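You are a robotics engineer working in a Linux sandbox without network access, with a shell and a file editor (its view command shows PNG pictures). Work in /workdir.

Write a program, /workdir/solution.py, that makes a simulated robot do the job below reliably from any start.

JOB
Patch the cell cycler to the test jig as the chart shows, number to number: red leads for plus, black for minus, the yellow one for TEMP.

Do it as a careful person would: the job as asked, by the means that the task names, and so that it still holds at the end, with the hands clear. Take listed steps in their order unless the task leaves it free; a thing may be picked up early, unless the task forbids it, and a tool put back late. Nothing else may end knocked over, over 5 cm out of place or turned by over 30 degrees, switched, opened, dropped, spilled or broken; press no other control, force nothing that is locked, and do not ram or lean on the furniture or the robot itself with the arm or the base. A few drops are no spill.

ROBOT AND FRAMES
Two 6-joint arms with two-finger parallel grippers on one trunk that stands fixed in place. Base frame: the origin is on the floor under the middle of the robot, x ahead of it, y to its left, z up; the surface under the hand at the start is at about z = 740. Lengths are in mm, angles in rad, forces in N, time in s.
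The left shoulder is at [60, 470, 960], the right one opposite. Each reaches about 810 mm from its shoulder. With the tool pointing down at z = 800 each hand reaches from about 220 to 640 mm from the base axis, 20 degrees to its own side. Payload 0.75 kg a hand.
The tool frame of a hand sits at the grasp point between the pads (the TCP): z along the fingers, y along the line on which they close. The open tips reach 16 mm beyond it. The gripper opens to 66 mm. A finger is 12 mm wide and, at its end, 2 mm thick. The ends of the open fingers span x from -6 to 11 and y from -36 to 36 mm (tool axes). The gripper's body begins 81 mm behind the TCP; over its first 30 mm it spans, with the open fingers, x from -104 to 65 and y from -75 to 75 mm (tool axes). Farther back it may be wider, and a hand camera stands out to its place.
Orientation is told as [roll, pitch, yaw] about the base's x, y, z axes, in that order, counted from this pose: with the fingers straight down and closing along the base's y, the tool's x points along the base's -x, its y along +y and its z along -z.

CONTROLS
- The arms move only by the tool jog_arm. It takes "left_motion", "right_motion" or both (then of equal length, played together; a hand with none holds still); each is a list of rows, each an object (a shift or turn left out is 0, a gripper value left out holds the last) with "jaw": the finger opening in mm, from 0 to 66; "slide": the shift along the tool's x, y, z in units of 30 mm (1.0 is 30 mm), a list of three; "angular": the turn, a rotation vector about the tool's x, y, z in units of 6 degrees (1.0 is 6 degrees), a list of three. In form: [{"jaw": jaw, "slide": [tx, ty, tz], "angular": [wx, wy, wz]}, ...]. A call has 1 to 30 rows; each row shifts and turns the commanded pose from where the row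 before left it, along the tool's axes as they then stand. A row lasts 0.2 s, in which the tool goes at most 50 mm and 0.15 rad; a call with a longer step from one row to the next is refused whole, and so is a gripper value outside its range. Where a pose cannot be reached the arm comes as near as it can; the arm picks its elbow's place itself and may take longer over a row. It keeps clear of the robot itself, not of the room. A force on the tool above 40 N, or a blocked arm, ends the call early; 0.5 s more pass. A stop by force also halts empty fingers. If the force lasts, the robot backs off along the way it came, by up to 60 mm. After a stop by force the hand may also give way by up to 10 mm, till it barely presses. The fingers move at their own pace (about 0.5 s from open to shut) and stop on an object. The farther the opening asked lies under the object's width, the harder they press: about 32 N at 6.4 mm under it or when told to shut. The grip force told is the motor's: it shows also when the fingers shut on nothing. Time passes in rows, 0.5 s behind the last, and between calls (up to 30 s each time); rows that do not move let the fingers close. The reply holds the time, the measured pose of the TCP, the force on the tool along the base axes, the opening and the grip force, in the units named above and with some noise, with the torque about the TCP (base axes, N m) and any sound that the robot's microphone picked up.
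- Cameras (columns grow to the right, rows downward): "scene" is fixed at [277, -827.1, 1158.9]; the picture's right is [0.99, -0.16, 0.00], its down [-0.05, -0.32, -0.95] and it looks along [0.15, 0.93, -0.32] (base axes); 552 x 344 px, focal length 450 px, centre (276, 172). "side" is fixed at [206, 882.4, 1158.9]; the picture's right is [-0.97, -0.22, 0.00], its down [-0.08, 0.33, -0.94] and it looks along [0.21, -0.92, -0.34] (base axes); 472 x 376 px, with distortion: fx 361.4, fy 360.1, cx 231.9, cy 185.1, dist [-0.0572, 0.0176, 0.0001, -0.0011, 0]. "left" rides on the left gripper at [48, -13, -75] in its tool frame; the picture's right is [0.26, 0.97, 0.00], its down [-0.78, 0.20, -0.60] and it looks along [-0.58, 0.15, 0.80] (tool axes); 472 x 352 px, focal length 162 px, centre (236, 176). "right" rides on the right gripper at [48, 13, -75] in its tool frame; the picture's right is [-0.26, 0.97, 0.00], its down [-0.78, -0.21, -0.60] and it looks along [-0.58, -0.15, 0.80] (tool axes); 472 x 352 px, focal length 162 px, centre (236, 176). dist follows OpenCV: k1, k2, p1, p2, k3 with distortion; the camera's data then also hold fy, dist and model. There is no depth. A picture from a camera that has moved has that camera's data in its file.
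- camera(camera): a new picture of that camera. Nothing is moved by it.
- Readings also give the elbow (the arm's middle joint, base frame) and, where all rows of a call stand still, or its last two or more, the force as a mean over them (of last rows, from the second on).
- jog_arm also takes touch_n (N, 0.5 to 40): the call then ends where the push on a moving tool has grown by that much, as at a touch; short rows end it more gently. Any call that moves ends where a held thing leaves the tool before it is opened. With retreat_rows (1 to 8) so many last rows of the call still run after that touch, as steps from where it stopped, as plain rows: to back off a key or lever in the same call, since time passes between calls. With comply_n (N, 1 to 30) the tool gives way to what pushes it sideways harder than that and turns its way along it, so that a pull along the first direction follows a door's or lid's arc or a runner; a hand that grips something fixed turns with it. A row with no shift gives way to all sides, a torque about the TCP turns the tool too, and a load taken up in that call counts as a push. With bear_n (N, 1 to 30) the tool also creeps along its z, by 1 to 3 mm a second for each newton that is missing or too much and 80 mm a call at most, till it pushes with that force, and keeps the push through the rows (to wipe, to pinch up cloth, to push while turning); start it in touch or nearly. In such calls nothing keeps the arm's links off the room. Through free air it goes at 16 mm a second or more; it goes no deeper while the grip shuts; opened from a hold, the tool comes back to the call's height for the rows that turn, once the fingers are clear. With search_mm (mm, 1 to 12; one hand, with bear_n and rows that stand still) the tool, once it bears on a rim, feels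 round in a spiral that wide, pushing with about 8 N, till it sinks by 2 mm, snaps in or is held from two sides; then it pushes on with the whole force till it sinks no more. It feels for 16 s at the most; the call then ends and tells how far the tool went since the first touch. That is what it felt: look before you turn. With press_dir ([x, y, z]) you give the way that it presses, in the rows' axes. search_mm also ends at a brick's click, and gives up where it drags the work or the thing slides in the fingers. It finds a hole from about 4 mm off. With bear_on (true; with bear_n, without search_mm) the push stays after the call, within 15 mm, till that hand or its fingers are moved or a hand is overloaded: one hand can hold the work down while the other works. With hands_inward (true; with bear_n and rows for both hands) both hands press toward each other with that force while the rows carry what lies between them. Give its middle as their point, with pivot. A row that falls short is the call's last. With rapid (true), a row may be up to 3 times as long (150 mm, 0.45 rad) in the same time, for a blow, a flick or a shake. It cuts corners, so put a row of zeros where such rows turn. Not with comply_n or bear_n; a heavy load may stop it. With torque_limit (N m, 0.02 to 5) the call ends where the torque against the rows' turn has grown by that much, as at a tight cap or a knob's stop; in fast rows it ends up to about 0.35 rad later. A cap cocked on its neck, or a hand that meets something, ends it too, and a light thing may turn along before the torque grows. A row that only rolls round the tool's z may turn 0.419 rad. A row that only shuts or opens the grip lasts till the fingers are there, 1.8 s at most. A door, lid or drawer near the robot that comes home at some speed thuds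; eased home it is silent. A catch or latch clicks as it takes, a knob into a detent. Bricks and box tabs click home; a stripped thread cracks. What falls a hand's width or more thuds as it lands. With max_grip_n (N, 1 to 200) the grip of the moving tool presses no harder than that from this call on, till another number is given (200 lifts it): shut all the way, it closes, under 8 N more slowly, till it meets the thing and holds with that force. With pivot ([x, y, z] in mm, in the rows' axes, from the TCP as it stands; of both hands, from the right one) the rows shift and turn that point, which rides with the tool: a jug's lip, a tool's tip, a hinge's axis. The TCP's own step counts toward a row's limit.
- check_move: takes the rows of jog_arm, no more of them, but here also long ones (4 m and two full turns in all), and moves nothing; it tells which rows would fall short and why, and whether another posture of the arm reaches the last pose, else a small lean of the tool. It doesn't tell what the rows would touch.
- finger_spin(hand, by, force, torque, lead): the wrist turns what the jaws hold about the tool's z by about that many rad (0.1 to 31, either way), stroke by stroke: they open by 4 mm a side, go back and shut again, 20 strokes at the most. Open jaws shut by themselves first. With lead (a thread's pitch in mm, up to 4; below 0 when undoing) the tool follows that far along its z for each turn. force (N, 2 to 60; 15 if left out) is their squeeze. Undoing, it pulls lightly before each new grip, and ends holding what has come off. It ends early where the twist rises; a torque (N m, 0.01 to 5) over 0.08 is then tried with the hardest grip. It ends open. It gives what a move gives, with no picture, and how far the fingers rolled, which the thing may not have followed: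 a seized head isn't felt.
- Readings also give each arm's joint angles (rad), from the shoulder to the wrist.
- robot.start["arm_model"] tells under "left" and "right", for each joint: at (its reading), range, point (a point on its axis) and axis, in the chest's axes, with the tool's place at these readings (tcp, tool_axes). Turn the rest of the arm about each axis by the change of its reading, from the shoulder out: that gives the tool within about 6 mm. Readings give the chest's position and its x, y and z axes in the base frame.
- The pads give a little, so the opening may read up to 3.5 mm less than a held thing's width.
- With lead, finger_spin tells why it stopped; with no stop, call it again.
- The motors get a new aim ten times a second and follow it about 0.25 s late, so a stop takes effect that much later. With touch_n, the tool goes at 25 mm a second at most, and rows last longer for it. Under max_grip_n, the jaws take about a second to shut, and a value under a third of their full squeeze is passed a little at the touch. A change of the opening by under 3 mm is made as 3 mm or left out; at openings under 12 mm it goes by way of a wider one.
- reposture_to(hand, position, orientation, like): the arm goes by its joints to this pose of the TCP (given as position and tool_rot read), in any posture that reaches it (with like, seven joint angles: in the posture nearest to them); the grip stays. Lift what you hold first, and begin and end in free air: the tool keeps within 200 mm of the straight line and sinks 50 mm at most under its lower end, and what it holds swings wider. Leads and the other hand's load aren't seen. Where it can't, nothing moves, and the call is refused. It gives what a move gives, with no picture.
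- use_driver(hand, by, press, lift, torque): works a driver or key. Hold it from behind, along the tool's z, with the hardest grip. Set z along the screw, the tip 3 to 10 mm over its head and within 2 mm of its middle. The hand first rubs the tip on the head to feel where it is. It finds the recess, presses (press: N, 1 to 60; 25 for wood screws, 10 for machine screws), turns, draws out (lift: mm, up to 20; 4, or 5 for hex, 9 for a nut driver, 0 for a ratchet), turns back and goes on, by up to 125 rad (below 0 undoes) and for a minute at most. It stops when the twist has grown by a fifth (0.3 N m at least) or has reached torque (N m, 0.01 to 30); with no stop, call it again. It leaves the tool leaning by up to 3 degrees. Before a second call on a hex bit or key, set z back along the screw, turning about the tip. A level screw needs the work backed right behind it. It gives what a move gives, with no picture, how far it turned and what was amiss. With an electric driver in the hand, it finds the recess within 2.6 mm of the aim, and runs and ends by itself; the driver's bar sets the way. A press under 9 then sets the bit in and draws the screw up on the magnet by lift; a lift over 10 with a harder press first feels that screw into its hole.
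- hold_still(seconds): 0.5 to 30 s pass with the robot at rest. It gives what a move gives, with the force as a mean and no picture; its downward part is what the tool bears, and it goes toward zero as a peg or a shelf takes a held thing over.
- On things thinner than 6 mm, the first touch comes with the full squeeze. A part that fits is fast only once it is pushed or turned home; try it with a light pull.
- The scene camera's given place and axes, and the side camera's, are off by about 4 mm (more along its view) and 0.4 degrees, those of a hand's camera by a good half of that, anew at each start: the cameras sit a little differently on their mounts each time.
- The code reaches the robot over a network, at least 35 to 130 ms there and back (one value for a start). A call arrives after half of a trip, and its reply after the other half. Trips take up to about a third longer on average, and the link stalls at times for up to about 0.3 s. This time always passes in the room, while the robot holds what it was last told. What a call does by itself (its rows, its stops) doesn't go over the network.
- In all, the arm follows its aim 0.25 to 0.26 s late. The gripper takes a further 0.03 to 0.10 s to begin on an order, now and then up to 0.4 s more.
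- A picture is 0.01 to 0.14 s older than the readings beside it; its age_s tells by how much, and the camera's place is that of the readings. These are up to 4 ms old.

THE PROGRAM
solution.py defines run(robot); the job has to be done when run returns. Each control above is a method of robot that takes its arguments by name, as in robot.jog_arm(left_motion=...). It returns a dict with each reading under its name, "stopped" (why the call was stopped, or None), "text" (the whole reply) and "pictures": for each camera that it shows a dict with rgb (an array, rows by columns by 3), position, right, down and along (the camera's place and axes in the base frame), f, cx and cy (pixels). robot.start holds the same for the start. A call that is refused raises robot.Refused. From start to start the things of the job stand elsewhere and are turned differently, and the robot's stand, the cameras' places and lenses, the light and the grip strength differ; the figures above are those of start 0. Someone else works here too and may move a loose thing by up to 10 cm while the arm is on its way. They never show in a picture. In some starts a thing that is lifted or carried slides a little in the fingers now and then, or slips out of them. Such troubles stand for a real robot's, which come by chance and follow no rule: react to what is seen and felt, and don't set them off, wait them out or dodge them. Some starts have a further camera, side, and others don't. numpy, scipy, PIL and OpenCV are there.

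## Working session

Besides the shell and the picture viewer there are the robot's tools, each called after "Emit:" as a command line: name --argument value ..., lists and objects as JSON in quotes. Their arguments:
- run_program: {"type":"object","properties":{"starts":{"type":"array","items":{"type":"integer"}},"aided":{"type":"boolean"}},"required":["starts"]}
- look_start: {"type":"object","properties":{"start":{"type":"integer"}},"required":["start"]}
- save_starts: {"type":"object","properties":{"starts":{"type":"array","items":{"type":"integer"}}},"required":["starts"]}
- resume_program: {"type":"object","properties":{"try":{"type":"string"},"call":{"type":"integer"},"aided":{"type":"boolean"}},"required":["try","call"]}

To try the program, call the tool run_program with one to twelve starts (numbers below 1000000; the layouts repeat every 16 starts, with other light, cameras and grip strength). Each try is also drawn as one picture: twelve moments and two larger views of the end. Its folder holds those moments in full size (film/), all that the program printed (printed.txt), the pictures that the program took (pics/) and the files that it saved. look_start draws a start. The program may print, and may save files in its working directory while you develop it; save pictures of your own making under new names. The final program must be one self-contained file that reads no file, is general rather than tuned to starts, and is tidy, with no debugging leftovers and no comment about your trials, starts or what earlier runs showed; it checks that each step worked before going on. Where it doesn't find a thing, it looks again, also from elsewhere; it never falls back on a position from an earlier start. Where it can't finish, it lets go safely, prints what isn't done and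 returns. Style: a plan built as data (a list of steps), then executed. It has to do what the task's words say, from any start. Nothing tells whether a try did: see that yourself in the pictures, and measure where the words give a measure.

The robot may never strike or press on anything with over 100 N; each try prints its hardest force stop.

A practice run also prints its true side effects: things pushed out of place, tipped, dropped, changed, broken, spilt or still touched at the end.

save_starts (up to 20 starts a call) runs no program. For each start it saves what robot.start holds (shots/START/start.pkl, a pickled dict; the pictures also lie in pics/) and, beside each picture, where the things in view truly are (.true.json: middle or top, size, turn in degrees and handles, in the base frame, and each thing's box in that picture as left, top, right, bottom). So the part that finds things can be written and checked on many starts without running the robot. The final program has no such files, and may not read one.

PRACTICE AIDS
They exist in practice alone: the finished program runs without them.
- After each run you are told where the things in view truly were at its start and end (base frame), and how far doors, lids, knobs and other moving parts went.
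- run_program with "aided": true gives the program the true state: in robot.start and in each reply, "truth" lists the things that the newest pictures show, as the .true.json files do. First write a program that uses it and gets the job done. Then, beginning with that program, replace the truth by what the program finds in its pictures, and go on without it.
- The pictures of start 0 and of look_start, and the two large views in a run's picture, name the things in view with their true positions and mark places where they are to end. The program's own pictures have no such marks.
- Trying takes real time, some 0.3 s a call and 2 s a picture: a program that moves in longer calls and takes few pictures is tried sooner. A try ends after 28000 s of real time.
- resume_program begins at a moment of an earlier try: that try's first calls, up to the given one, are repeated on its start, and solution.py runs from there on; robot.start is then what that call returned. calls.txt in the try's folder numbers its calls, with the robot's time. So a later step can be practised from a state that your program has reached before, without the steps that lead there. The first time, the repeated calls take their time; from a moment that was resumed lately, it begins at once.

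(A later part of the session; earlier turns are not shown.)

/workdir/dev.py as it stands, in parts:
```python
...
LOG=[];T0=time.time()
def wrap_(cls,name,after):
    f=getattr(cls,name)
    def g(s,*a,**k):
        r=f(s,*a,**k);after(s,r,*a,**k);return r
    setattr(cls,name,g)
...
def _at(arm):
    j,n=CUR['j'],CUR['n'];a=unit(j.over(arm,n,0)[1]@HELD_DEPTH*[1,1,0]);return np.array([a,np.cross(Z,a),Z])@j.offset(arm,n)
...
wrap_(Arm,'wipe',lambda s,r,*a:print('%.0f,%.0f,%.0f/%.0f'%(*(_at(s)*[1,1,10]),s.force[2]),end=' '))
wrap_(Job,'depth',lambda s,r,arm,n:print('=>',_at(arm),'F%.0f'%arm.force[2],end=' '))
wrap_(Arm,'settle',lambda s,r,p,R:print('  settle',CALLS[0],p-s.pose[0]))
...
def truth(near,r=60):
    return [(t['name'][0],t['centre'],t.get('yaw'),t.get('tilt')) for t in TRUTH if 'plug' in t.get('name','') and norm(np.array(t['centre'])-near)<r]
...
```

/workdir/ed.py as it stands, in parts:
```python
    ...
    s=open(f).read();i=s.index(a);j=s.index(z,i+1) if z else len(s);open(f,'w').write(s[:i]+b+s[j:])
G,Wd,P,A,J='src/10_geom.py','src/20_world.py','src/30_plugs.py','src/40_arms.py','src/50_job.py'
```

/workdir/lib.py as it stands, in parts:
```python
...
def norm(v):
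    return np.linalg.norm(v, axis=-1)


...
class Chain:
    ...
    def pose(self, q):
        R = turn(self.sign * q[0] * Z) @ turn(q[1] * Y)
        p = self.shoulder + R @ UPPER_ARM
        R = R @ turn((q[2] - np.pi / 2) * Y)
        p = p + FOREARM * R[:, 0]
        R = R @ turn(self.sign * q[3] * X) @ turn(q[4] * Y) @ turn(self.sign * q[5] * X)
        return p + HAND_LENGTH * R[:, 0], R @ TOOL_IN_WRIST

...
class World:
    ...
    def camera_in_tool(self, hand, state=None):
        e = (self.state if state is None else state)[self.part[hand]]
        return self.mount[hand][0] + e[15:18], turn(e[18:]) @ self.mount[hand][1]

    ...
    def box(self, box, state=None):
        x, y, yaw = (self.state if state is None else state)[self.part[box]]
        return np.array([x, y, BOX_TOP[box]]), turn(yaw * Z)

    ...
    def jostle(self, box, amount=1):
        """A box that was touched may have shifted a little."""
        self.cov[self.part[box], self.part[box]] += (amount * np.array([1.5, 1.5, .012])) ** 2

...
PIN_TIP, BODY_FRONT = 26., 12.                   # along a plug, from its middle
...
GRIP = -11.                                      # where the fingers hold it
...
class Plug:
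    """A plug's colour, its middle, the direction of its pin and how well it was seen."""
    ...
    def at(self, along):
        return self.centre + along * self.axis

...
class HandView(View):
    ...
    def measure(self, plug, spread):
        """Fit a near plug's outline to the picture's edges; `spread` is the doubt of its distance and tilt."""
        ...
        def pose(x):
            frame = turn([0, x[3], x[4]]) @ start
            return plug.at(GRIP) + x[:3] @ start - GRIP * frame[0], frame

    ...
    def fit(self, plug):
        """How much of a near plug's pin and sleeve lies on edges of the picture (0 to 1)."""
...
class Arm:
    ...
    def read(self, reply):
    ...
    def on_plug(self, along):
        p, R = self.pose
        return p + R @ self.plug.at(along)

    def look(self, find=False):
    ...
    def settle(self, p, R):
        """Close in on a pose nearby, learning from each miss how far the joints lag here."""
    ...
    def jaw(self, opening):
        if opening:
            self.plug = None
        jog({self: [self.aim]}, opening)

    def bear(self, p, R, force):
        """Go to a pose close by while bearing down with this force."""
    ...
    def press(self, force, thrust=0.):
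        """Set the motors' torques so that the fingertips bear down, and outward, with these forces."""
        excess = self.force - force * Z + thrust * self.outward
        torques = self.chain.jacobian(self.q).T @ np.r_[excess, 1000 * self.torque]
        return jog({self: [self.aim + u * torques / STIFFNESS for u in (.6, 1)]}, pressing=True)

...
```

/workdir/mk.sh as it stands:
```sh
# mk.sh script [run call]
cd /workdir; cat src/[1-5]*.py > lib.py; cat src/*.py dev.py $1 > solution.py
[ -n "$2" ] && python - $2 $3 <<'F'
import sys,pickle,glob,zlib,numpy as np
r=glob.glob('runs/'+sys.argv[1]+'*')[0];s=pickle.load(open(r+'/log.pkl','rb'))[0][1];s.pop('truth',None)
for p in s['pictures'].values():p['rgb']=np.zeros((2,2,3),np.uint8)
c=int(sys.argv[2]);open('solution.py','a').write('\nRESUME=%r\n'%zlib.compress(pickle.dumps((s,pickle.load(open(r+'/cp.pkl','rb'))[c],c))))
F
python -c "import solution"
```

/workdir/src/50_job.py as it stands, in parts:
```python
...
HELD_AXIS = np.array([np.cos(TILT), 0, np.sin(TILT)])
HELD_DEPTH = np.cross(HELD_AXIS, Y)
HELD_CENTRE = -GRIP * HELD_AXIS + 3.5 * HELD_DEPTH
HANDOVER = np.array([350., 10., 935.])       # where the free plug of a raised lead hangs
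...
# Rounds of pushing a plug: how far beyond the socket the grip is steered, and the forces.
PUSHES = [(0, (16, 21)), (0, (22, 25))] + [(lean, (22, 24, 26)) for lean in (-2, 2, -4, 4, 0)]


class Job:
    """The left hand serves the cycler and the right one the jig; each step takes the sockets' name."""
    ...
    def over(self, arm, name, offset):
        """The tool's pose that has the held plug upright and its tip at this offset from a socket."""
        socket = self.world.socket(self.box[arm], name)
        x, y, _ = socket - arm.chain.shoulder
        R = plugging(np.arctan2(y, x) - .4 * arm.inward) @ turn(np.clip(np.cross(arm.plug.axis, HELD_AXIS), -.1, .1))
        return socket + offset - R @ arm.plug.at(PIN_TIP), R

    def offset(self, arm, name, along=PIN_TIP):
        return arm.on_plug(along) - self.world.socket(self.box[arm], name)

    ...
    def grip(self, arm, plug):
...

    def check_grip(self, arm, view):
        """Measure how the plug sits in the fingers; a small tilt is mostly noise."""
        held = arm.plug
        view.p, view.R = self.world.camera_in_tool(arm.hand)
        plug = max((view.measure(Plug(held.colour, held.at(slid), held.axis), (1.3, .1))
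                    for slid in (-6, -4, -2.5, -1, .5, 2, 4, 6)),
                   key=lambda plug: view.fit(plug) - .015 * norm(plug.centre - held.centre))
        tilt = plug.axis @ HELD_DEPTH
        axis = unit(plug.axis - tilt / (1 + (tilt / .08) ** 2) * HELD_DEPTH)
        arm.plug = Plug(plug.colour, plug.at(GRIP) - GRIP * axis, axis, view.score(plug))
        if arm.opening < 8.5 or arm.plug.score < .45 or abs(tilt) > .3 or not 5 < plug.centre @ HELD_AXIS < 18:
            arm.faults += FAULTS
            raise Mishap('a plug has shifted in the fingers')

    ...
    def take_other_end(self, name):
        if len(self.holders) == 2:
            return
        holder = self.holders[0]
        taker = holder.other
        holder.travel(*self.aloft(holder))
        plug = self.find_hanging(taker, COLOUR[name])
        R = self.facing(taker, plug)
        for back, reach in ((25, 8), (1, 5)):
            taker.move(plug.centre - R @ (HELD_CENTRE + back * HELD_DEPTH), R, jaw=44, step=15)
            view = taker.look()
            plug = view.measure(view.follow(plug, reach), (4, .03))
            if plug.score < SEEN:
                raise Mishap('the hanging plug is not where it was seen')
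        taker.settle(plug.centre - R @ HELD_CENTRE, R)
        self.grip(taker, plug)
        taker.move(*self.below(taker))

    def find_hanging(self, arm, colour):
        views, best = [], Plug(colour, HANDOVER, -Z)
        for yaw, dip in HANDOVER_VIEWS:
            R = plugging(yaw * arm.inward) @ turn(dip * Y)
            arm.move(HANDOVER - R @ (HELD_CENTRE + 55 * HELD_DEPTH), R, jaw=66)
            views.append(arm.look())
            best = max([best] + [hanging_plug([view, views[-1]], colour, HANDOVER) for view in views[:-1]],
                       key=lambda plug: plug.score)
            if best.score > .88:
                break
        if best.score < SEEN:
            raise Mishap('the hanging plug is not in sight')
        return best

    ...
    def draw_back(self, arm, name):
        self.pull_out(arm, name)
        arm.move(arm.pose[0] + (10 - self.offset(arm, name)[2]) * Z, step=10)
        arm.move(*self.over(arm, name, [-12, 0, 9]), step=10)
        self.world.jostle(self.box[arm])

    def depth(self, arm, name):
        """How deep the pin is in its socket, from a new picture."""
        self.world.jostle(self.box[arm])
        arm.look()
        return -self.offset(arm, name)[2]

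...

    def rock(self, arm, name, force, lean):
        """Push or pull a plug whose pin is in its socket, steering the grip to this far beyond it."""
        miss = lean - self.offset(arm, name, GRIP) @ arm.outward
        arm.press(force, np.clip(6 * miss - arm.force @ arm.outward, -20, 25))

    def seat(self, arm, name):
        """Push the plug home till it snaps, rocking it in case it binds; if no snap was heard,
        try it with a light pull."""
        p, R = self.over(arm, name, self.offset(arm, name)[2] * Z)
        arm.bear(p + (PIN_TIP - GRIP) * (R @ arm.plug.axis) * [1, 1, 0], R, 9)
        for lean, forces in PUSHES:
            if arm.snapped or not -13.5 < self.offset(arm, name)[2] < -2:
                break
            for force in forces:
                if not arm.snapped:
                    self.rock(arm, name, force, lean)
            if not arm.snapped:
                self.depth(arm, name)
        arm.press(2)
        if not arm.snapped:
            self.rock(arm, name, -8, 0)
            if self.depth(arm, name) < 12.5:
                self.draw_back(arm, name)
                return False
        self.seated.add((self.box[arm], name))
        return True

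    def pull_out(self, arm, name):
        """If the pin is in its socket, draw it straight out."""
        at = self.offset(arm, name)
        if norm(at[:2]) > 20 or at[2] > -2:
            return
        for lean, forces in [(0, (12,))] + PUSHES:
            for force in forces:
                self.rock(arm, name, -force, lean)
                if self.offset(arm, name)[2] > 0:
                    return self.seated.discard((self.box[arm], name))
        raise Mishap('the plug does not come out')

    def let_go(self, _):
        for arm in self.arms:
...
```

```bash
cd /workdir && ls runs | tail -8; cat crop.py; f=$(ls -d runs/040*53)/printed.txt; awk '/== 3- let_go/{p=1} p' $f | head -90 | cut -c1-260
```

```text
039_start4000
039_start70002
040_start103
040_start4000
040_start52
040_start53
040_start55
040_start70002
import sys, glob, cv2, numpy as np, os
d, hand, a, b = sys.argv[1], sys.argv[2], int(sys.argv[3]), int(sys.argv[4])
x0, x1, y0, y1, s, cols = (eval(sys.argv[5]) if len(sys.argv) > 5 else (175, 295, 150, 280, 2, 8))
fs = sorted((int(os.path.basename(f).split('_')[0]), f) for f in glob.glob(f'runs/{d}/pics/*_{hand}.png'))
ims = []
for n, f in fs:
    if a <= n <= b:
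        im = cv2.resize(cv2.imread(f)[::-1, ::-1][y0:y1, x0:x1], None, fx=s, fy=s, interpolation=cv2.INTER_CUBIC)
        im = (255 * (im / 255.) ** .6).astype(np.uint8)
        cv2.putText(im, str(n), (2, 14), 0, .5, (0, 255, 255), 1)
        ims.append(im)
ims += [ims[0] * 0] * (-len(ims) % cols)
cv2.imwrite('v/m.png', np.vstack([np.hstack(ims[k:k + cols]) for k in range(0, len(ims), cols)]))
== 3- let_go 658 659

MISHAP 3- 658 659 3-: test pull
== 3- recover 660 661
(0:-0.1,-14.4/2,-8) (0:7.3,8.0/0,-4) (0:-0.9,-14.5/1,-7) (0:10.3,21.2/1,-4) == 3- take_lead 667 668
== 3- take_other_end 667 668
== 3- regrip 667 668
== 3- carry 667 668
== 3- plug_in 672 673

MISHAP 3- 673 674 3-: a plug has shifted in the fingers
== 3- recover 675 676
== 3- take_lead 678 679
== 3- take_other_end 678 679
== 3- regrip 678 679
  hang 686 [356.8   9.2 962.2] [-28.1 -19.4] 1.08 [('b', [353.0, 13.0, 962.0], 178.0, 38)] 0.4
  follow 690 [362.2   6.5 959.8] [ 5.4 -2.7 -2.4] [-28.2 -20.6] 1.04
  follow 692 [360.7   6.5 959.4] [ 0.9 -0.2 -1.9] [-28.1 -21.3] 1.2
  settle 695 [-1.  -1.1  1.1]
  grip left (array([10.9,  0. ,  2.6, -0. , -0.2]), 1.2) 9.9
== 3- carry 697 698
== 3- plug_in 702 703
  check 703 left (array([ 9.4,  0.2,  2.8, -0.5, -1.8]), 0.81) 9.9 trim 3
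  wipe l -4,-6,6/3 1,2,-1/3 -0,0,-10/4 => [-0.2 -0.2 -6.6] F7 OK trim -2

MISHAP 3- 710 711 3-: a plug has shifted in the fingers
== 3- recover 712 713
(0:0.4,-7.3/-2,-8) (0:4.7,11.4/-1,-3) == 3- take_lead 717 718
== 3- take_other_end 717 718
== 3- regrip 717 718
  hang 725 [325.5  18.7 962.2] [30.4 27.9] 0.61 [('b', [321.0, 24.0, 961.0], -51.0, 48)] 0.3
  hang 725 [408.6  32.9 957.1] [56.3  7.9] 0.43 [('b', [352.0, 44.0, 962.0], -7.0, 45)] 0.4
  hang 727 [326.6  20.9 983.8] [32.  30.8] 0.43 [('b', [352.0, 44.0, 962.0], -7.0, 45)] 0.3
  hang 725 [369.3  24.1 959. ] [38.6 25.2] 0.79 [('b', [348.0, 38.0, 959.0], -38.0, 50)] 0.3
  hang 727 [340.7  34.8 964.5] [32.7 29.5] 0.4 [('b', [348.0, 38.0, 959.0], -38.0, 50)] 0.3
  hang 729 [342.1  34.8 964.9] [35.8 26.3] 0.72 [('b', [348.0, 38.0, 959.0], -38.0, 50)] 0.3
  hang 725 [326.9  15.2 967.4] [-37.5  18.7] 0.34 [('b', [345.0, 44.0, 960.0], -21.0, 48)] 0.3
  hang 727 [360.5  57.4 949.2] [-38.  -34.3] 0.58 [('b', [345.0, 44.0, 960.0], -21.0, 48)] 0.3
  hang 729 [348.6  33.2 968. ] [11.  37.4] 0.68 [('b', [345.0, 44.0, 960.0], -21.0, 48)] 0.3
  hang 731 [348.7  33.3 964. ] [24.6 37.4] 0.66 [('b', [345.0, 44.0, 960.0], -21.0, 48)] 0.3
  follow 735 [366.2  38.2 955.5] [-3.2 14.  -3.5] [38.5 27.7] 0.02

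MISHAP 3- 735 736 3-: the hanging plug is not where it was seen
== 3- recover 737 738
== 3- take_lead 743 744
== 3- take_other_end 743 744
  hang 746 [333.7  21.5 958. ] [20.8 29.9] 0.7 [('b', [328.0, 24.0, 957.0], -45.0, 43)] 0.3
  hang 746 [392.2  34.2 953.3] [55.1 10.4] 0.67 [('b', [354.0, 39.0, 960.0], -8.0, 40)] 0.3
  hang 748 [341.8  25.4 973.3] [14.7 35.7] 0.5 [('b', [354.0, 39.0, 960.0], -8.0, 40)] 0.3
  hang 746 [359.9  25.6 955.7] [27.9 28.9] 1.06 [('b', [348.0, 33.0, 956.0], -39.0, 46)] 0.3
  hang 748 [343.9  30.4 958.4] [23.5 31.5] 0.68 [('b', [348.0, 33.0, 956.0], -39.0, 46)] 0.3
  hang 750 [345.7  30.6 960.5] [36.3 19.9] 0.38 [('b', [348.0, 33.0, 956.0], -39.0, 46)] 0.3
  follow 754 [355.7  22.3 964.4] [-4.2 -3.3  8.8] [27.4 30.6] 0.53

MISHAP 3- 754 755 3-: the hanging plug is not where it was seen
== 3- recover 756 757
== 3- take_lead 762 763
== 3- take_other_end 762 763
  hang 765 [334.7  22.4 956.6] [18.5 30.4] 0.67 [('b', [331.0, 28.0, 954.0], -43.0, 43)] 0.3
  hang 765 [407.8  36.3 950.3] [-52.7   5.6] 0.48 [('b', [354.0, 41.0, 958.0], -9.0, 40)] 0.3
  hang 767 [358.   43.1 950.5] [18.2 28.7] 0.66 [('b', [354.0, 41.0, 958.0], -9.0, 40)] 0.3
  hang 765 [364.7  28.2 952. ] [30.7 28.4] 1.08 [('b', [347.0, 36.0, 955.0], -40.0, 45)] 0.4
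  hang 767 [347.9  32.7 957.2] [27.8 29.3] 0.5 [('b', [347.0, 36.0, 955.0], -40.0, 45)] 0.3
  hang 769 [343.6  33.6 961.2] [31.1 26.3] 0.77 [('b', [347.0, 36.0, 955.0], -40.0, 45)] 0.3
  follow 773 [355.4  30.3 954.7] [-9.3  2.2  2.7] [31.8 22.8] 0.3

MISHAP 3- 773 774 3-: the hanging plug is not where it was seen
== 3- recover 775 776
== 3- take_lead 781 782
== 3- take_other_end 781 782
  hang 784 [335.6  22.9 955.8] [21.5 31.1] 0.69 [('b', [331.0, 27.0, 954.0], -42.0, 43)] 0.3
  hang 784 [400.3  35.8 950.5] [10.6 29.6] 0.49 [('b', [354.0, 40.0, 958.0], -7.0, 40)] 0.4
  hang 786 [352.4  36.7 956. ] [26.5 27.8] 0.52 [('b', [354.0, 40.0, 958.0], -7.0, 40)] 0.4
  hang 784 [360.9  28.  952.2] [29.3 29.6] 0.97 [('b', [347.0, 34.0, 954.0], -40.0, 46)] 0.3
  hang 786 [346.8  34.2 952.4] [19.4 30.6] 0.69 [('b', [347.0, 34.0, 954.0], -40.0, 46)] 0.3
  hang 788 [341.5  32.4 960. ] [30.5 28.3] 0.46 [('b', [347.0, 34.0, 954.0], -40.0, 46)] 0.3
  follow 792 [356.8  24.1 960.4] [-4.1 -3.9  8.3] [29.  30.8] 0.46

MISHAP 3- 792 793 3-: the hanging plug is not where it was seen
== 3- recover 794 795
== 3- put_down 800 801
== 2- take_lead 805 806
  lying 809 [([433, -105, 746], -2, 0.81), ([433, -72, 746], -3, 0.73), ([409, 104, 746], -2, 0.73)]
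  lying 815 [([433, -105, 746], 0, 0.87), ([408, 105, 746], 2, 0.85), ([433, -72, 746], 1, 0.84), ([381, -238, 746], -35, 0.79), ([394, -211, 746], -29, 0.83)]
  lying 817 [([433, -72, 746], 0, 0.89)]
  lying 819 [([433, -72, 746], 0, 0.98)]
  grip right (array([10.6,  0. , 10.1,  0. ,  0.2]), 0.98) 10.4
== 2- take_other_end 826 827
  hang 830 [348.1  14.6 939.7] [ 2.4 -1.1] 1.03 [] 0.3
  follow 834 [353.7  13.3 939.3] [ 5.5 -1.3 -0.4] [ 2.4 -1.1] 1.15
```

```bash
cd /workdir && ls runs/040_start53/pics | awk -F_ '$1>=670 && $1<=757' | tr '\n' ' '; python - <<'F'
import cv2,glob,numpy as np,os
d='runs/040_start53/pics/'
fs=sorted((int(os.path.basename(f).split('_')[0]),f) for f in glob.glob(d+'*.png'))
ims=[]
for n,f in fs:
    if 672<=n<=737 and len(ims)<24:
        im=cv2.imread(f)
        if 'left' in f or 'right' in f: im=im[::-1,::-1]
        im=cv2.resize(im,(330,240)); im=(255*(im/255.)**.7).astype(np.uint8)
        cv2.putText(im,os.path.basename(f),(2,14),0,.5,(0,255,255),1); ims.append(im)
ims+=[ims[0]*0]*(-len(ims)%5)
cv2.imwrite('v/m.png',np.vstack([np.hstack(ims[k:k+5]) for k in range(0,len(ims),5)]))
F
```

```text
677_right.json 677_right.png 682_right.json 682_right.png 685_right.json 685_right.png 688_right.json 688_right.png 689_right.json 689_right.png 693_left.json 693_left.png 696_left.json 696_left.png 700_left.json 700_left.png 704_left.json 704_left.png 707_left.json 707_left.png 708_left.json 708_left.png 709_scene.json 709_scene.png 710_side.json 710_side.png 719_left.json 719_left.png 720_right.json 720_right.png 723_left.json 723_left.png 724_scene.json 724_scene.png 725_side.json 725_side.png 736_left.json 736_left.png 738_left.json 738_left.png 740_left.json 740_left.png 742_left.json 742_left.png 749_left.json 749_left.png 750_right.json 750_right.png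 754_left.json 754_left.png 
```

View /workdir/v/m.png

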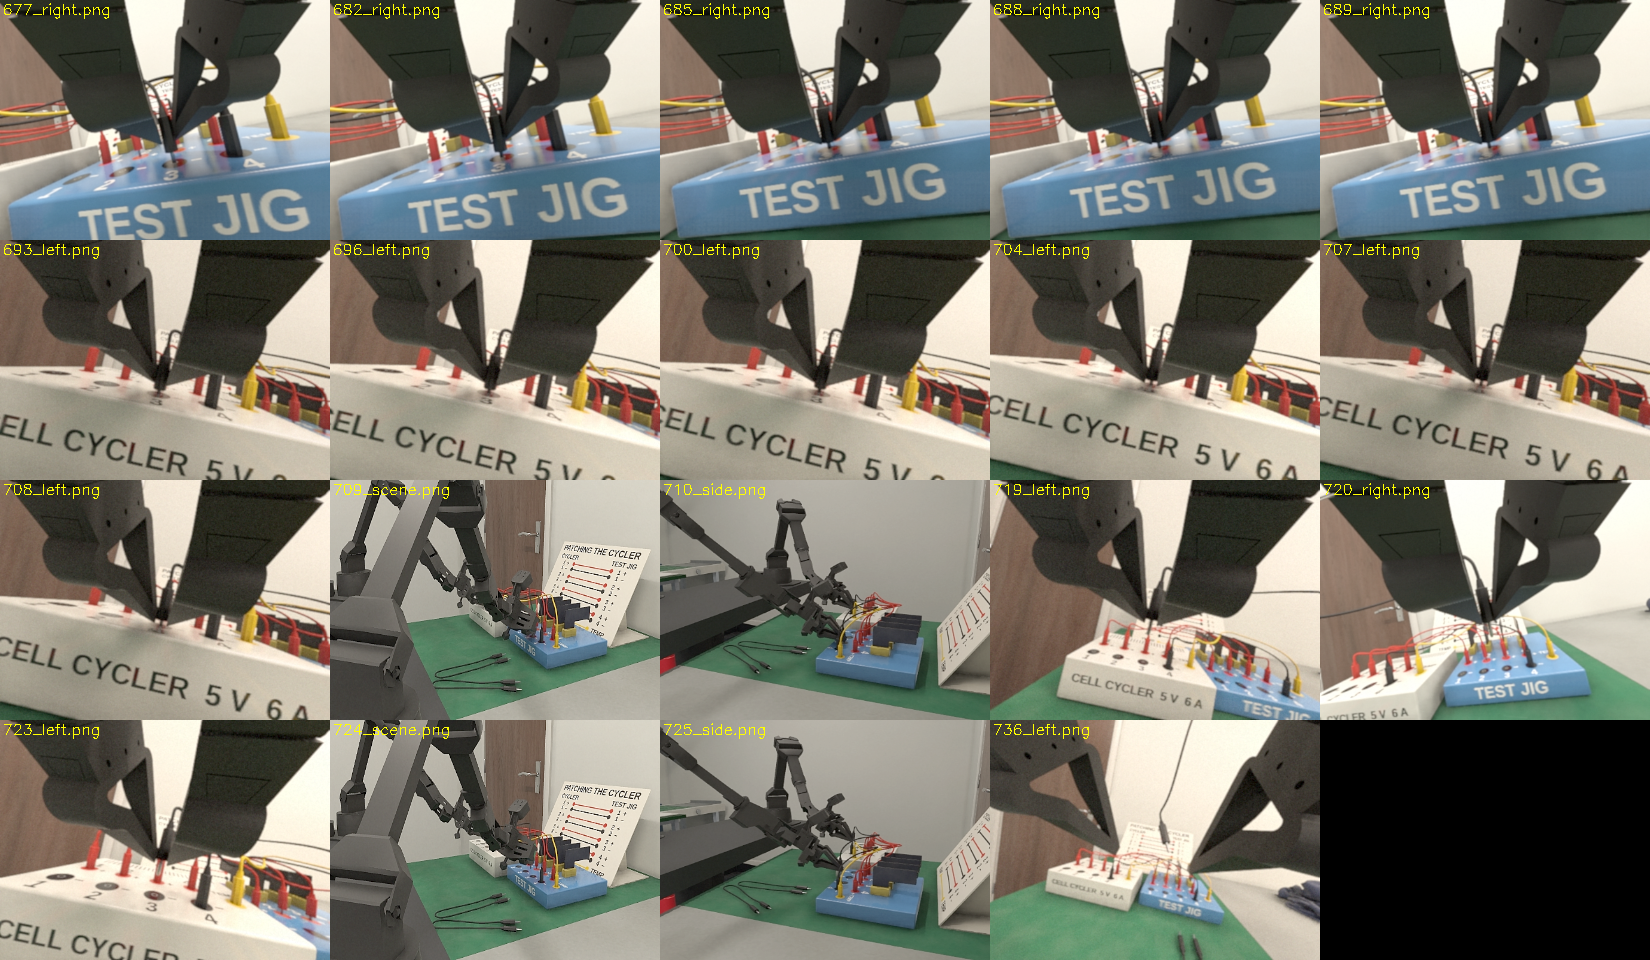

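```bash
cd /workdir && cat > film.py <<'F'
import cv2,glob,numpy as np,os,sys
d=f'runs/{sys.argv[1]}/pics/';a,b=int(sys.argv[2]),int(sys.argv[3])
fs=sorted((int(os.path.basename(f).split('_')[0]),f) for f in glob.glob(d+'*.png'))
ims=[]
for n,f in fs:
    if a<=n<=b and len(ims)<16:
        im=cv2.imread(f)
        if 'left' in f or 'right' in f: im=im[::-1,::-1]
        im=cv2.resize(im,(400,290)); im=(255*(im/255.)**.7).astype(np.uint8)
        cv2.putText(im,os.path.basename(f),(2,14),0,.5,(0,255,255),1); ims.append(im)
ims+=[ims[0]*0]*(-len(ims)%4)
cv2.imwrite('v/m.png',np.vstack([np.hstack(ims[k:k+4]) for k in range(0,len(ims),4)]))
F
python film.py 040_start53 770 792
```

```text
(no output)
```

View /workdir/v/m.png

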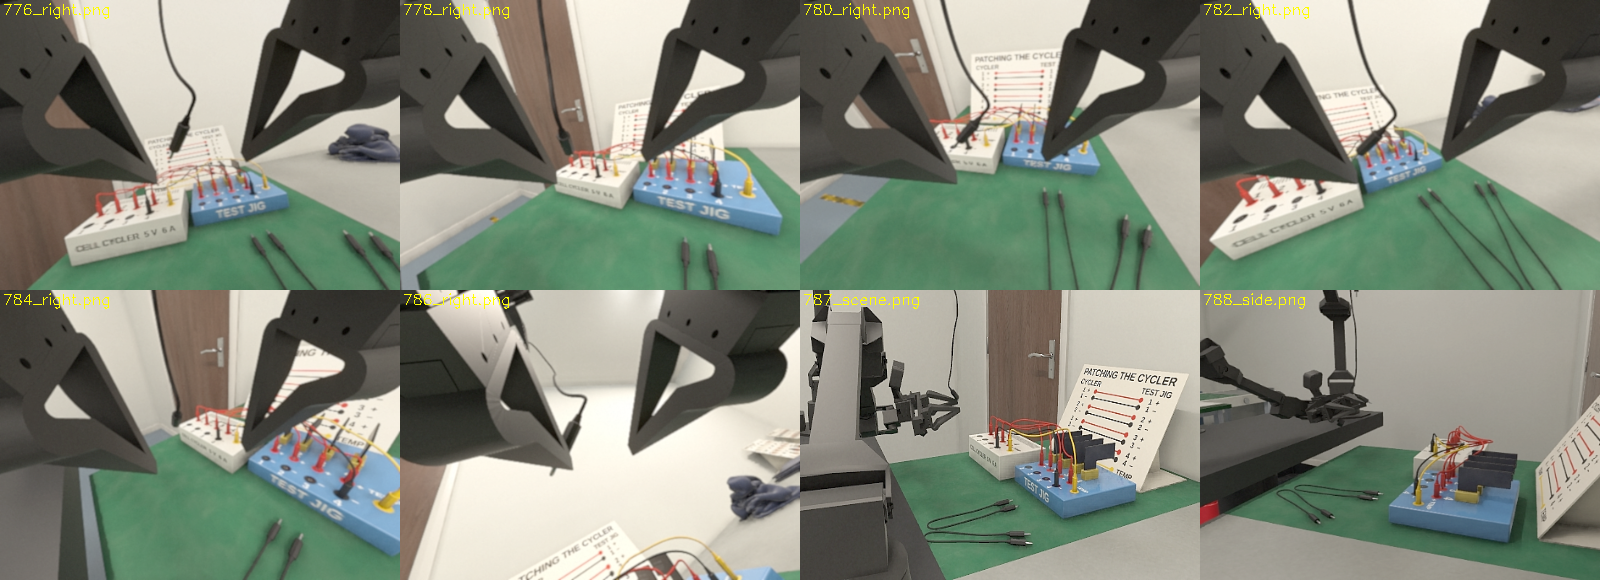

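```bash
cd /workdir && grep -A1 'KIND plain' runs/040_start53/printed.txt runs/040_start55/printed.txt runs/040_start52/printed.txt -h | grep push | sed 's/T[0-9]* [0-9,-]* t[0-9]* y[0-9-]*//g; s/  */ /g' | cut -c1-330
```

```text
 push l [ 0. -0.1 -8.4] (0:0.1,-9.7/4,15) (0:-0.1,-13.4/3,18) [ 0. 0.1 -13.8] snap OK
 push r [ 2.9 -0.4 -3.2] (0:0.0,-9.0/-6,17) (0:0.2,-9.2/-5,20) => [-0.1 -0.3 -9. ] F20 (0:-0.7,-10.4/-5,20) (0:-1.5,-14.4/-2,25) => [ -1.9 -0.4 -14.5] F25 (0:-0.7,-12.8/-6,-8) => [ -0.9 -0.1 -12.9] F-8 [ -0.9 -0.1 -12.9] SILENT OK
 push l [ 1.1 0.2 -7. ] (0:0.3,-9.2/-6,14) (0:-0.2,-10.5/-13,18) => [ 0.5 0.2 -11.2] F18 (0:-0.1,-13.9/-12,21) [ -0.2 -0.7 -14.8] snap OK
 push r [ 1.2 0.5 -3.1] (0:0.6,-7.7/-0,16) (0:0.6,-8.0/-3,22) => [-0.3 0.6 -7.8] F22 (0:-0.1,-8.2/-6,19) (0:-0.3,-8.8/-6,23) => [-0.8 0.4 -8.8] F23 (-2:-0.8,-9.8/-10,24) (-2:-0.9,-10.6/-10,24) (-2:-1.1,-10.8/-12,26) => [ -1.7 0.5 -10.6] F26 (2:-1.6,-11.2/-2,21) (2:-1.3,-11.3/5,21) (2:-0.7,-11.4/13,23) => [ -1.8 0.7 -11.4] F23 (-
 push l [ 0.6 0.3 -7.9] (0:0.1,-9.4/-5,15) (0:-0.6,-13.6/-9,18) [ -0. 0.2 -14.1] snap OK
 push r [ 0.9 0.2 -3.9] (0:-0.5,-9.2/-3,15) (0:-0.7,-14.2/-7,15) [ -1.2 -0.3 -14.1] snap OK
 push l [ 0.1 0.3 -8. ] (0:0.8,-9.6/-1,16) (0:-0.4,-13.5/-5,18) [ -0. 0.7 -14.3] snap OK
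 push l [ 1. 0.3 -7.3] (0:0.8,-9.5/-0,15) (0:-0.2,-13.4/-4,18) [ -0.1 0.1 -13.9] snap OK
 push l [ 2.1 0.3 -3.8] (0:0.4,-9.6/-10,15) (0:-0.4,-11.2/-13,17) => [ 0.1 0.6 -11.6] F17 (0:-0.5,-14.2/-10,23) [ -0.8 -0.2 -14.6] snap OK
 push r [-2.2 -0.2 -7. ] (0:0.4,-10.2/8,15) (0:0.0,-14.7/8,20) [ -0.1 -0.1 -15.1] snap OK
 push r [-0.1 -0.4 -4.2] (0:-0.2,-9.3/-2,17) (0:-0.3,-9.5/-3,20) => [-2.1 -0.4 -9.8] F20 (0:-0.5,-10.1/2,22) (0:-0.7,-10.6/-5,22) => [ -2.2 -0.2 -10.8] F22 (-2:-0.6,-11.6/-2,24) (-2:-0.8,-11.8/-8,23) (-2:-1.8,-13.0/-11,25) => [ -3.6 -0.2 -13.6] F25 (0:-1.6,-15.2/-19,-11) => [ -3.6 -0.2 -13.8] F-11 [ -3.6 -0.2 -13.8] SILENT OK
 push l [-1.1 -0.1 -8.2] (0:1.0,-10.2/6,17) (0:0.6,-14.9/1,18) [ 0.1 -0.3 -15.1] snap OK
 push r [ 0.6 0.5 -7.5] (0:0.3,-9.6/-3,17) (0:-0.9,-14.3/-9,20) [ -0.7 0.4 -14.8] snap OK
 push l [ 1.7 0.2 -7.1] (0:0.6,-9.9/-7,15) (0:-0.4,-14.4/-6,20) [ -1.1 0.2 -14.7] snap OK
 push r [-0.1 -0. -3.6] (0:0.6,-9.4/8,16) (0:0.3,-13.5/1,17) [ -0.1 -0. -13.9] snap OK
 push l [-0.9 0.3 -8.5] (0:-0.0,-9.8/-0,13) (0:-0.3,-14.2/-1,19) [ -0.3 0.2 -14.4] snap OK
 push r [ 1.3 -0.1 -4.5] (0:-0.5,-9.3/-7,13) (0:-0.6,-11.1/-9,17) => [ -0.1 0.2 -11.8] F17 (0:-0.6,-12.4/-3,23) (0:-0.5,-12.7/-3,23) => [ -0.3 0.2 -12.7] F23 (-2:-0.0,-13.3/-8,23) (-2:-0.6,-15.5/-10,26) [ -1.1 0.8 -16.4] snap OK
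 push l [ 1.7 -0. -8.2] (0:0.1,-9.7/-6,16) (0:-0.8,-14.2/-9,18) [ -0.7 0.7 -14.6] snap OK
 push r [ 0.9 -0.3 -3.7] (0:0.0,-9.2/8,15) (0:0.1,-9.6/6,20) => [ 0. -0.3 -9.6] F20 (0:0.2,-13.6/-0,19) [ -0.2 0. -14.1] snap OK
 push l [-0.6 -0. -8.2] (0:-0.1,-9.8/0,15) (0:-0.4,-12.4/-5,15) => [ -0.7 0.2 -12.3] F15 (0:-0.7,-14.0/-2,21) [ -1. 0.2 -14.3] snap OK
 push r [ 1. -0.2 -4.6] (0:-0.3,-9.6/-7,15) (0:-1.4,-13.8/-13,19) [ -1.5 -0.7 -14.1] snap OK
 push l [ 0.8 -0.1 -7.9] (0:0.1,-9.0/-5,14) (0:-0.7,-13.4/-9,16) [ -0.6 0.6 -13.6] snap OK
 push r [-2.7 -0.2 -4.4] (0:-0.4,-8.8/9,14) (0:-0.1,-14.1/4,18) [ -0.6 0.4 -14.3] snap OK
 push r [ 0.6 -0.4 -4.2] (0:-0.6,-8.6/-4,16) (0:-0.7,-8.6/-4,18) => [-2.4 -0.4 -8.6] F18 (0:-0.8,-8.6/4,22) (0:-0.8,-9.0/3,22) => [-2.4 -0.4 -9.1] F22 (-2:-0.7,-9.5/-2,24) (-2:-1.0,-9.8/-7,22) (-2:-1.2,-10.2/-6,25) => [ -2.9 -0.3 -10.6] F25 (2:-1.2,-11.3/-1,21) (2:-0.9,-11.4/6,20) (2:-0.2,-12.3/9,21) => [ -2.4 -0. -11.8] F21 (-4
 push l [-1. -0.2 -8.4] (0:0.2,-10.0/-6,16) (0:-0.5,-14.3/-8,17) [ -2.5 0.2 -14.7] snap OK
 push r [ 1.9 -0.1 -3.6] (0:-1.1,-7.8/-0,14) (0:-0.7,-8.2/-0,20) => [-1.2 0. -8.1] F20 (0:-0.8,-8.1/-1,21) (0:-0.8,-8.0/6,23) => [-1.2 0. -8.4] F23 (-2:-0.6,-8.9/0,21) (-2:-1.1,-9.5/-1,25) (-2:-1.3,-10.3/-5,27) => [ -1.4 -0.3 -10.3] F27 (2:-1.1,-10.6/1,20) (2:-0.3,-10.7/5,19) (2:-0.4,-15.7/4,18) [ -1.3 0.7 -15.7] snap OK
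 push r [-0.2 -0.3 -3.8] (0:-0.4,-12.6/-4,9) [ -0.7 -0.1 -13.8] snap OK
 push r [-2.2 0. -4.3] (0:-0.6,-9.0/8,15) (0:-0.1,-14.4/4,14) [ -1.1 0.4 -14.5] snap OK
 push l [ 3. 0.2 -4.4] (0:-0.3,-7.5/-8,15) (0:-0.5,-7.6/-9,19) => [ 0.3 0.4 -7.8] F19 (0:-0.3,-8.1/-4,23) (0:-0.5,-8.7/-3,24) => [-0. 0.1 -8.6] F24 (-2:-0.3,-8.7/-6,26) (-2:-0.6,-8.8/-15,21) (-2:-1.4,-9.5/-13,26) => [-1.2 0.5 -9.7] F26 (2:-1.1,-10.2/-3,22) (2:-0.8,-10.6/6,20) (2:0.1,-12.4/8,20) => [ -0. 0. -11.7] F20 (-4:-0.5,-1
 push r [-1. -0.4 -4.9] (0:-0.7,-7.4/9,16) (0:0.1,-8.6/8,20) => [-0.1 -0. -8.5] F20 (0:0.3,-10.2/1,19) (0:-0.2,-14.2/-3,21) [ -0.4 -0.5 -14.5] snap OK
 push l [ 0.5 -0.5 -8.1] (0:0.2,-9.5/-9,15) (0:0.1,-9.7/-5,20) => [ 0.2 -0.2 -9.9] F20 (0:0.2,-11.9/-9,18) (0:-0.4,-13.8/-8,24) [ -0.5 -0.9 -14.3] snap OK
 push r [ 0.7 -0.6 -7.1] (0:-0.2,-9.4/-5,13) (0:-0.5,-13.6/-5,18) [ -0.2 -0.7 -13.9] snap OK
 push l [ 4. -1.5 -4.3] (0:0.4,-7.2/-11,15) (0:0.3,-7.1/-11,22) => [ 0.2 -1.2 -7.6] F22 (0:0.5,-7.6/-12,21) (0:0.4,-7.6/-14,26) => [ 0.1 -1.4 -7.7] F26 (-2:0.4,-7.8/-12,24) (-2:-0.5,-8.3/-14,24) (-2:-0.6,-8.2/-14,27) => [-0.4 -1.3 -8.3] F27 (2:-0.1,-8.5/-8,20) (2:0.1,-8.6/-6,22) (2:0.5,-8.6/0,21) => [-0.6 -1.7 -8.3] F21 (-4:-0.3
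 push l [-0.8 -0.6 -5.9] (0:0.7,-9.0/10,17) (0:0.6,-13.6/3,16) [ -0.1 -1. -13.9] snap OK
 push r [-1. -0.1 -6.7] (0:-0.2,-9.3/8,16) (0:-0.2,-13.5/5,16) [ -0.6 0.1 -13.7] snap OK
```

```bash
cd /workdir && mkdir -p old/src_040 && cp src/*.py old/src_040/ && python - <<'F'
p='src/50_job.py';s=open(p).read()
def rep(a,b):
    global s
    assert s.count(a)==1,a
    s=s.replace(a,b)
rep('''PUSHES = [(0, (16, 21)), (0, (22, 25))] + [(lean, (22, 24, 26)) for lean in (-2, 2, -4, 4, 0)]
''','''PUSHES = ([(.5, (16, 21, 23, 24))] + [(lean, (19, 22, 24)) for lean in (2.5, -1.5, 4.2, -3.2)]
          + [(lean, (22, 26, 28)) for lean in (1.5, -.5)])
HOME = 12.8                                  # a pin that is this deep in its socket has snapped in
''')
rep('''    def check_grip(self, arm, view):
        """Measure how the plug sits in the fingers; a small tilt is mostly noise."""
        held = arm.plug
        view.p, view.R = self.world.camera_in_tool(arm.hand)
        plug = max((view.measure(Plug(held.colour, held.at(slid), held.axis), (1.3, .1))
                    for slid in (-6, -4, -2.5, -1, .5, 2, 4, 6)),
                   key=lambda plug: view.fit(plug) - .015 * norm(plug.centre - held.centre))
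        tilt''','''    def in_fingers(self, arm, view, slides):
        """The held plug as a picture shows it, when it may have slid by about one of these lengths."""
        held = arm.plug
        view.p, view.R = self.world.camera_in_tool(arm.hand)
        return max((view.measure(Plug(held.colour, held.at(slide), held.axis), (1.3, .1)) for slide in slides),
                   key=lambda plug: view.fit(plug) - .015 * norm(plug.centre - held.centre))

    def check_grip(self, arm, view):
        """Measure how the plug sits in the fingers; a small tilt is mostly noise."""
        plug = self.in_fingers(arm, view, (-6, -4, -2.5, -1, .5, 2, 4, 6))
        tilt''')
rep('''        views, best = [], Plug(colour, HANDOVER, -Z)
        for yaw''','''        """Look from several sides; after a failure from farther off, lest the gripper touch a bent cable."""
        views, best, back = [], Plug(colour, HANDOVER, -Z), 55 + 20 * min(arm.faults, 2)
        arm.faults += 1
        for yaw''')
rep('HELD_CENTRE + 55 * HELD_DEPTH','HELD_CENTRE + back * HELD_DEPTH')
rep('''    def depth(self, arm, name):
        """How deep the pin is in its socket, from a new picture."""
        self.world.jostle(self.box[arm])
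        arm.look()
        return''','''    def depth(self, arm, name, pushed=False):
        """How deep the pin is in its socket, from a new picture; a push may slide the plug in the fingers."""
        self.world.jostle(self.box[arm])
        view, held = arm.look(), arm.plug
        if pushed:
            plug = self.in_fingers(arm, view, (-7.5, -6, -4, -2.5, -1, .5, 2))
            held.centre = held.at(min((plug.centre - held.centre) @ held.axis, 1))
        return''')
a=s.index('    def rock(');b=s.index('    def pull_out(')
s=s[:a]+'''    def rock(self, arm, name, force, lean):
        """Push or pull a plug whose pin is in its socket, steering the grip to this far beyond it."""
        miss = lean - self.offset(arm, name, GRIP) @ arm.outward
        arm.press(force, np.clip(9 * miss - arm.force @ arm.outward, -18, 22))

    def seat(self, arm, name):
        """Push the plug home till it snaps, leaning it another way each time in case it binds;
        if no snap was heard, try it with a light pull."""
        for lean, forces in PUSHES:
            if arm.snapped or not 2 < -self.offset(arm, name)[2] < HOME + .7:
                break
            self.grip_higher(arm)
            p, R = self.over(arm, name, self.offset(arm, name)[2] * Z + lean * arm.outward)
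            arm.bear(p + (PIN_TIP - GRIP) * (R @ arm.plug.axis) * [1, 1, 0], R, 9)
            for force in forces:
                if not arm.snapped:
                    self.rock(arm, name, force, lean)
            if not arm.snapped:
                self.depth(arm, name, pushed=True)
        arm.press(2)
        if not arm.snapped:
            self.rock(arm, name, -8, 0)
            if self.depth(arm, name, pushed=True) < HOME:
                self.draw_back(arm, name)
                return False
        self.seated.add((self.box[arm], name))
        return True

    def grip_higher(self, arm):
        """If the fingers have slid far down a plug, leave it standing in its socket and take it as before."""
        slide = (HELD_CENTRE - arm.plug.centre) @ HELD_AXIS
        if slide > 4:
            arm.press(2)
            p, R = arm.pose
            plug = Plug(arm.plug.colour, arm.on_plug(0), R @ arm.plug.axis)
            arm.jaw(16)
            arm.settle(p + slide * Z, R)
            self.grip(arm, plug)

'''+s[b:]
open(p,'w').write(s)
d=open('dev.py').read()
d=d.replace("wrap_(Job,'depth',lambda s,r,arm,n:print('=>',_at(arm),'F%.0f'%arm.force[2],end=' '))","wrap_(Job,'depth',lambda s,r,arm,n,**k:print('=>',_at(arm),'F%.0f'%arm.force[2],'g%.1f'%(arm.plug.centre@HELD_AXIS) if k else '',end=' '))")
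open('dev.py','w').write(d)
F
cat > r3.py <<'F'
MAXFAIL=12
RNG=np.random.default_rng()
wrap_(Job,'rock',lambda s,r,arm,n,f,l:print('(%.1f:%.1f,%.1f/%.0f,%.0f)'%(l,s.offset(arm,n,GRIP)@arm.outward,s.offset(arm,n)[2],-arm.force@arm.outward,arm.force[2]),end=' '))
_s2=Job.seat;DONE=set()
def seat2(s,arm,n):
    kind='plain' if (arm.hand,n) in DONE else RNG.choice(['plain','off','deaf'],p=[.25,.5,.25]);DONE.add((arm.hand,n))
    e=RNG.choice([-1,1])*{'plain':0,'off':2.5,'deaf':0}[kind];print('  KIND',kind,e)
    if kind=='off':arm.plug.centre=arm.plug.centre+e*HELD_DEPTH
    _r=Job.rock
    if kind=='deaf':
        def rock(s,arm,*a):_r(s,arm,*a);arm.snapped=False
        Job.rock=rock
    try:r=_s2(s,arm,n)
    finally:Job.rock=_r
    if r:print('  AFTER',len(LOG),end=' ');s.depth(arm,n,pushed=True);print(truth(arm.pose[0],25))
    else:print('  BOX',s.world.state[:6])
    return r
Job.seat=seat2
F
sh mk.sh r3.py
```

```text
(no output)
```

Emit:
run_program --starts '[53,55,4000,70002]' --aided true

```text
start 53: the program ran to its end; ended at 1111 s after 765 calls; force stops 0; side effects: none; picture: runs/041_start53/film.png
truly, at the start (base frame, mm): red lead middle [303.0, 323.0, 742.0]; red plug middle [417.0, 330.0, 746.0], turned 85.0 degrees; red plug middle [414.0, 297.0, 746.0], turned 85.0 degrees; black lead middle [312.0, 248.0, 742.0]; black plug middle [425.0, 265.0, 746.0], turned 90.0 degrees; black plug middle [425.0, 232.0, 746.0], turned 90.0 degrees; red lead middle [315.0, 179.0, 742.0]; red plug middle [428.0, 197.0, 746.0], turned 91.0 degrees; red plug middle [428.0, 164.0, 746.0], turned 91.0 degrees; black lead middle [314.0, 111.0, 742.0]; black plug middle [426.0, 132.0, 746.0], turned 92.0 degrees; black plug middle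 [428.0, 99.0, 746.0], turned 92.0 degrees; yellow lead middle [312.0, 50.0, 742.0]; yellow plug middle [425.0, 67.0, 746.0], turned 90.0 degrees; yellow plug middle [425.0, 34.0, 746.0], turned 90.0 degrees; red lead middle [311.0, -9.0, 742.0]
truly, at the end (base frame, mm): red lead middle [614.0, 62.0, 855.0]; red plug middle [590.0, -73.0, 801.0], turned -48.0 degrees; red plug middle [552.0, 185.0, 819.0], turned -89.0 degrees; black lead middle [568.0, 59.0, 854.0]; black plug middle [547.0, -73.0, 794.0], turned -30.0 degrees; black plug middle [510.0, 185.0, 819.0], turned -107.0 degrees; red lead middle [614.0, 107.0, 850.0]; red plug middle [590.0, -28.0, 795.0], turned -46.0 degrees; red plug middle [552.0, 231.0, 819.0], turned -85.0 degrees; black lead middle [568.0, 12.0, 856.0]; black plug middle [546.0, -119.0, 794.0], turned -52.0 degrees; black plug middle [510.0, 139.0, 819.0], turned -94.0 degrees; yellow lead middle [586.0, -33.0, 857.0]; yellow plug middle [565.0, -165.0, 794.0], turned -46.0 degrees; yellow plug middle [530.0, 93.0, 819.0], turned -98.0 degrees; red lead middle [614.0, 154.0, 844.0]

start 55: the program ran to its end; ended at 1259 s after 868 calls; force stops 0; side effects: none; picture: runs/041_start55/film.png
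truly, at the start (base frame, mm): red lead middle [291.0, 320.0, 742.0]; red plug middle [406.0, 328.0, 746.0], turned 85.0 degrees; red plug middle [403.0, 295.0, 746.0], turned 85.0 degrees; black lead middle [312.0, 248.0, 742.0]; black plug middle [425.0, 264.0, 746.0], turned 90.0 degrees; black plug middle [425.0, 232.0, 746.0], turned 90.0 degrees; red lead middle [307.0, 183.0, 742.0]; red plug middle [420.0, 200.0, 746.0], turned 90.0 degrees; red plug middle [420.0, 167.0, 746.0], turned 90.0 degrees; black lead middle [308.0, 114.0, 743.0]; black plug middle [418.0, 136.0, 746.0], turned 89.0 degrees; black plug middle [424.0, 102.0, 746.0], turned 93.0 degrees; yellow lead middle [261.0, 95.0, 743.0]; yellow plug middle [370.0, 59.0, 746.0], turned 68.0 degrees; yellow plug middle [356.0, 31.0, 746.0], turned 64.0 degrees; red lead middle [350.0, -20.0, 742.0]
truly, at the end (base frame, mm): red lead middle [612.0, 100.0, 852.0]; red plug middle [597.0, -41.0, 794.0], turned -49.0 degrees; red plug middle [552.0, 231.0, 819.0], turned -85.0 degrees; black lead middle [567.0, 52.0, 857.0]; black plug middle [556.0, -87.0, 794.0], turned -47.0 degrees; black plug middle [510.0, 185.0, 819.0], turned -91.0 degrees; red lead middle [612.0, 146.0, 849.0]; red plug middle [596.0, 5.0, 794.0], turned -45.0 degrees; red plug middle [552.0, 277.0, 819.0], turned -82.0 degrees; black lead middle [541.0, 4.0, 824.0]; black plug middle [557.0, -133.0, 794.0], turned 57.0 degrees; black plug middle [510.0, 139.0, 819.0], turned 84.0 degrees; yellow lead middle [583.0, -40.0, 858.0]; yellow plug middle [577.0, -179.0, 794.0], turned -39.0 degrees; yellow plug middle [530.0, 93.0, 819.0], turned -115.0 degrees; red lead middle [608.0, 54.0, 853.0]

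start 4000: the program ran to its end; ended at 1120 s after 737 calls; force stops 0; side effects: none; picture: runs/041_start4000/film.png
truly, at the start (base frame, mm): red lead middle [297.0, 329.0, 742.0]; red plug middle [412.0, 335.0, 746.0], turned 85.0 degrees; red plug middle [409.0, 302.0, 746.0], turned 85.0 degrees; black lead middle [304.0, 254.0, 742.0]; black plug middle [418.0, 265.0, 746.0], turned 88.0 degrees; black plug middle [417.0, 232.0, 746.0], turned 88.0 degrees; red lead middle [312.0, 187.0, 742.0]; red plug middle [425.0, 200.0, 746.0], turned 88.0 degrees; red plug middle [425.0, 167.0, 746.0], turned 88.0 degrees; black lead middle [284.0, 102.0, 742.0]; black plug middle [397.0, 129.0, 746.0], turned 97.0 degrees; black plug middle [397.0, 96.0, 746.0], turned 90.0 degrees; yellow lead middle [296.0, 57.0, 743.0]; yellow plug middle [407.0, 63.0, 746.0], turned 82.0 degrees; yellow plug middle [411.0, 29.0, 746.0], turned 84.0 degrees; red lead middle [312.0, -16.0, 742.0]
truly, at the end (base frame, mm): red lead middle [605.0, 52.0, 852.0]; red plug middle [582.0, -85.0, 794.0], turned -49.0 degrees; red plug middle [552.0, 185.0, 819.0], turned -93.0 degrees; black lead middle [561.0, 52.0, 852.0]; black plug middle [540.0, -87.0, 794.0], turned -49.0 degrees; black plug middle [510.0, 185.0, 819.0], turned -91.0 degrees; red lead middle [606.0, 100.0, 846.0]; red plug middle [581.0, -39.0, 795.0], turned -35.0 degrees; red plug middle [552.0, 231.0, 819.0], turned -103.0 degrees; black lead middle [561.0, 5.0, 855.0]; black plug middle [542.0, -133.0, 794.0], turned -37.0 degrees; black plug middle [510.0, 139.0, 819.0], turned -112.0 degrees; yellow lead middle [583.0, -40.0, 856.0]; yellow plug middle [564.0, -178.0,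 794.0], turned -36.0 degrees; yellow plug middle [530.0, 93.0, 819.0], turned -115.0 degrees; red lead middle [605.0, 146.0, 842.0]

start 70002: the program ran to its end; ended at 1088 s after 721 calls; force stops 0; side effects: none; picture: runs/041_start70002/film.png
truly, at the start (base frame, mm): red lead middle [318.0, 293.0, 742.0]; red plug middle [427.0, 329.0, 746.0], turned 100.0 degrees; red plug middle [433.0, 296.0, 746.0], turned 100.0 degrees; black lead middle [321.0, 242.0, 742.0]; black plug middle [434.0, 260.0, 746.0], turned 91.0 degrees; black plug middle [435.0, 227.0, 746.0], turned 91.0 degrees; red lead middle [297.0, 183.0, 742.0]; red plug middle [411.0, 197.0, 746.0], turned 89.0 degrees; red plug middle [410.0, 164.0, 746.0], turned 89.0 degrees; black lead middle [307.0, 108.0, 742.0]; black plug middle [419.0, 131.0, 746.0], turned 93.0 degrees; black plug middle [421.0, 98.0, 746.0], turned 93.0 degrees; yellow lead middle [290.0, 37.0, 742.0]; yellow plug middle [401.0, 65.0, 746.0], turned 96.0 degrees; yellow plug middle [404.0, 32.0, 746.0], turned 96.0 degrees; red lead middle [312.0, -16.0, 742.0]
truly, at the end (base frame, mm): red lead middle [588.0, 46.0, 851.0]; red plug middle [550.0, -90.0, 794.0], turned -43.0 degrees; red plug middle [552.0, 185.0, 819.0], turned -106.0 degrees; black lead middle [544.0, 44.0, 854.0]; black plug middle [508.0, -93.0, 794.0], turned -45.0 degrees; black plug middle [510.0, 185.0, 819.0], turned -91.0 degrees; red lead middle [588.0, 93.0, 847.0]; red plug middle [546.0, -44.0, 794.0], turned -43.0 degrees; red plug middle [552.0, 231.0, 819.0], turned -86.0 degrees; black lead middle [546.0, -2.0, 855.0]; black plug middle [512.0, -139.0, 794.0], turned -49.0 degrees; black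 plug middle [510.0, 139.0, 819.0], turned -94.0 degrees; yellow lead middle [568.0, -47.0, 859.0]; yellow plug middle [535.0, -184.0, 794.0], turned -52.0 degrees; yellow plug middle [530.0, 93.0, 819.0], turned -98.0 degrees; red lead middle [586.0, 140.0, 842.0]
```

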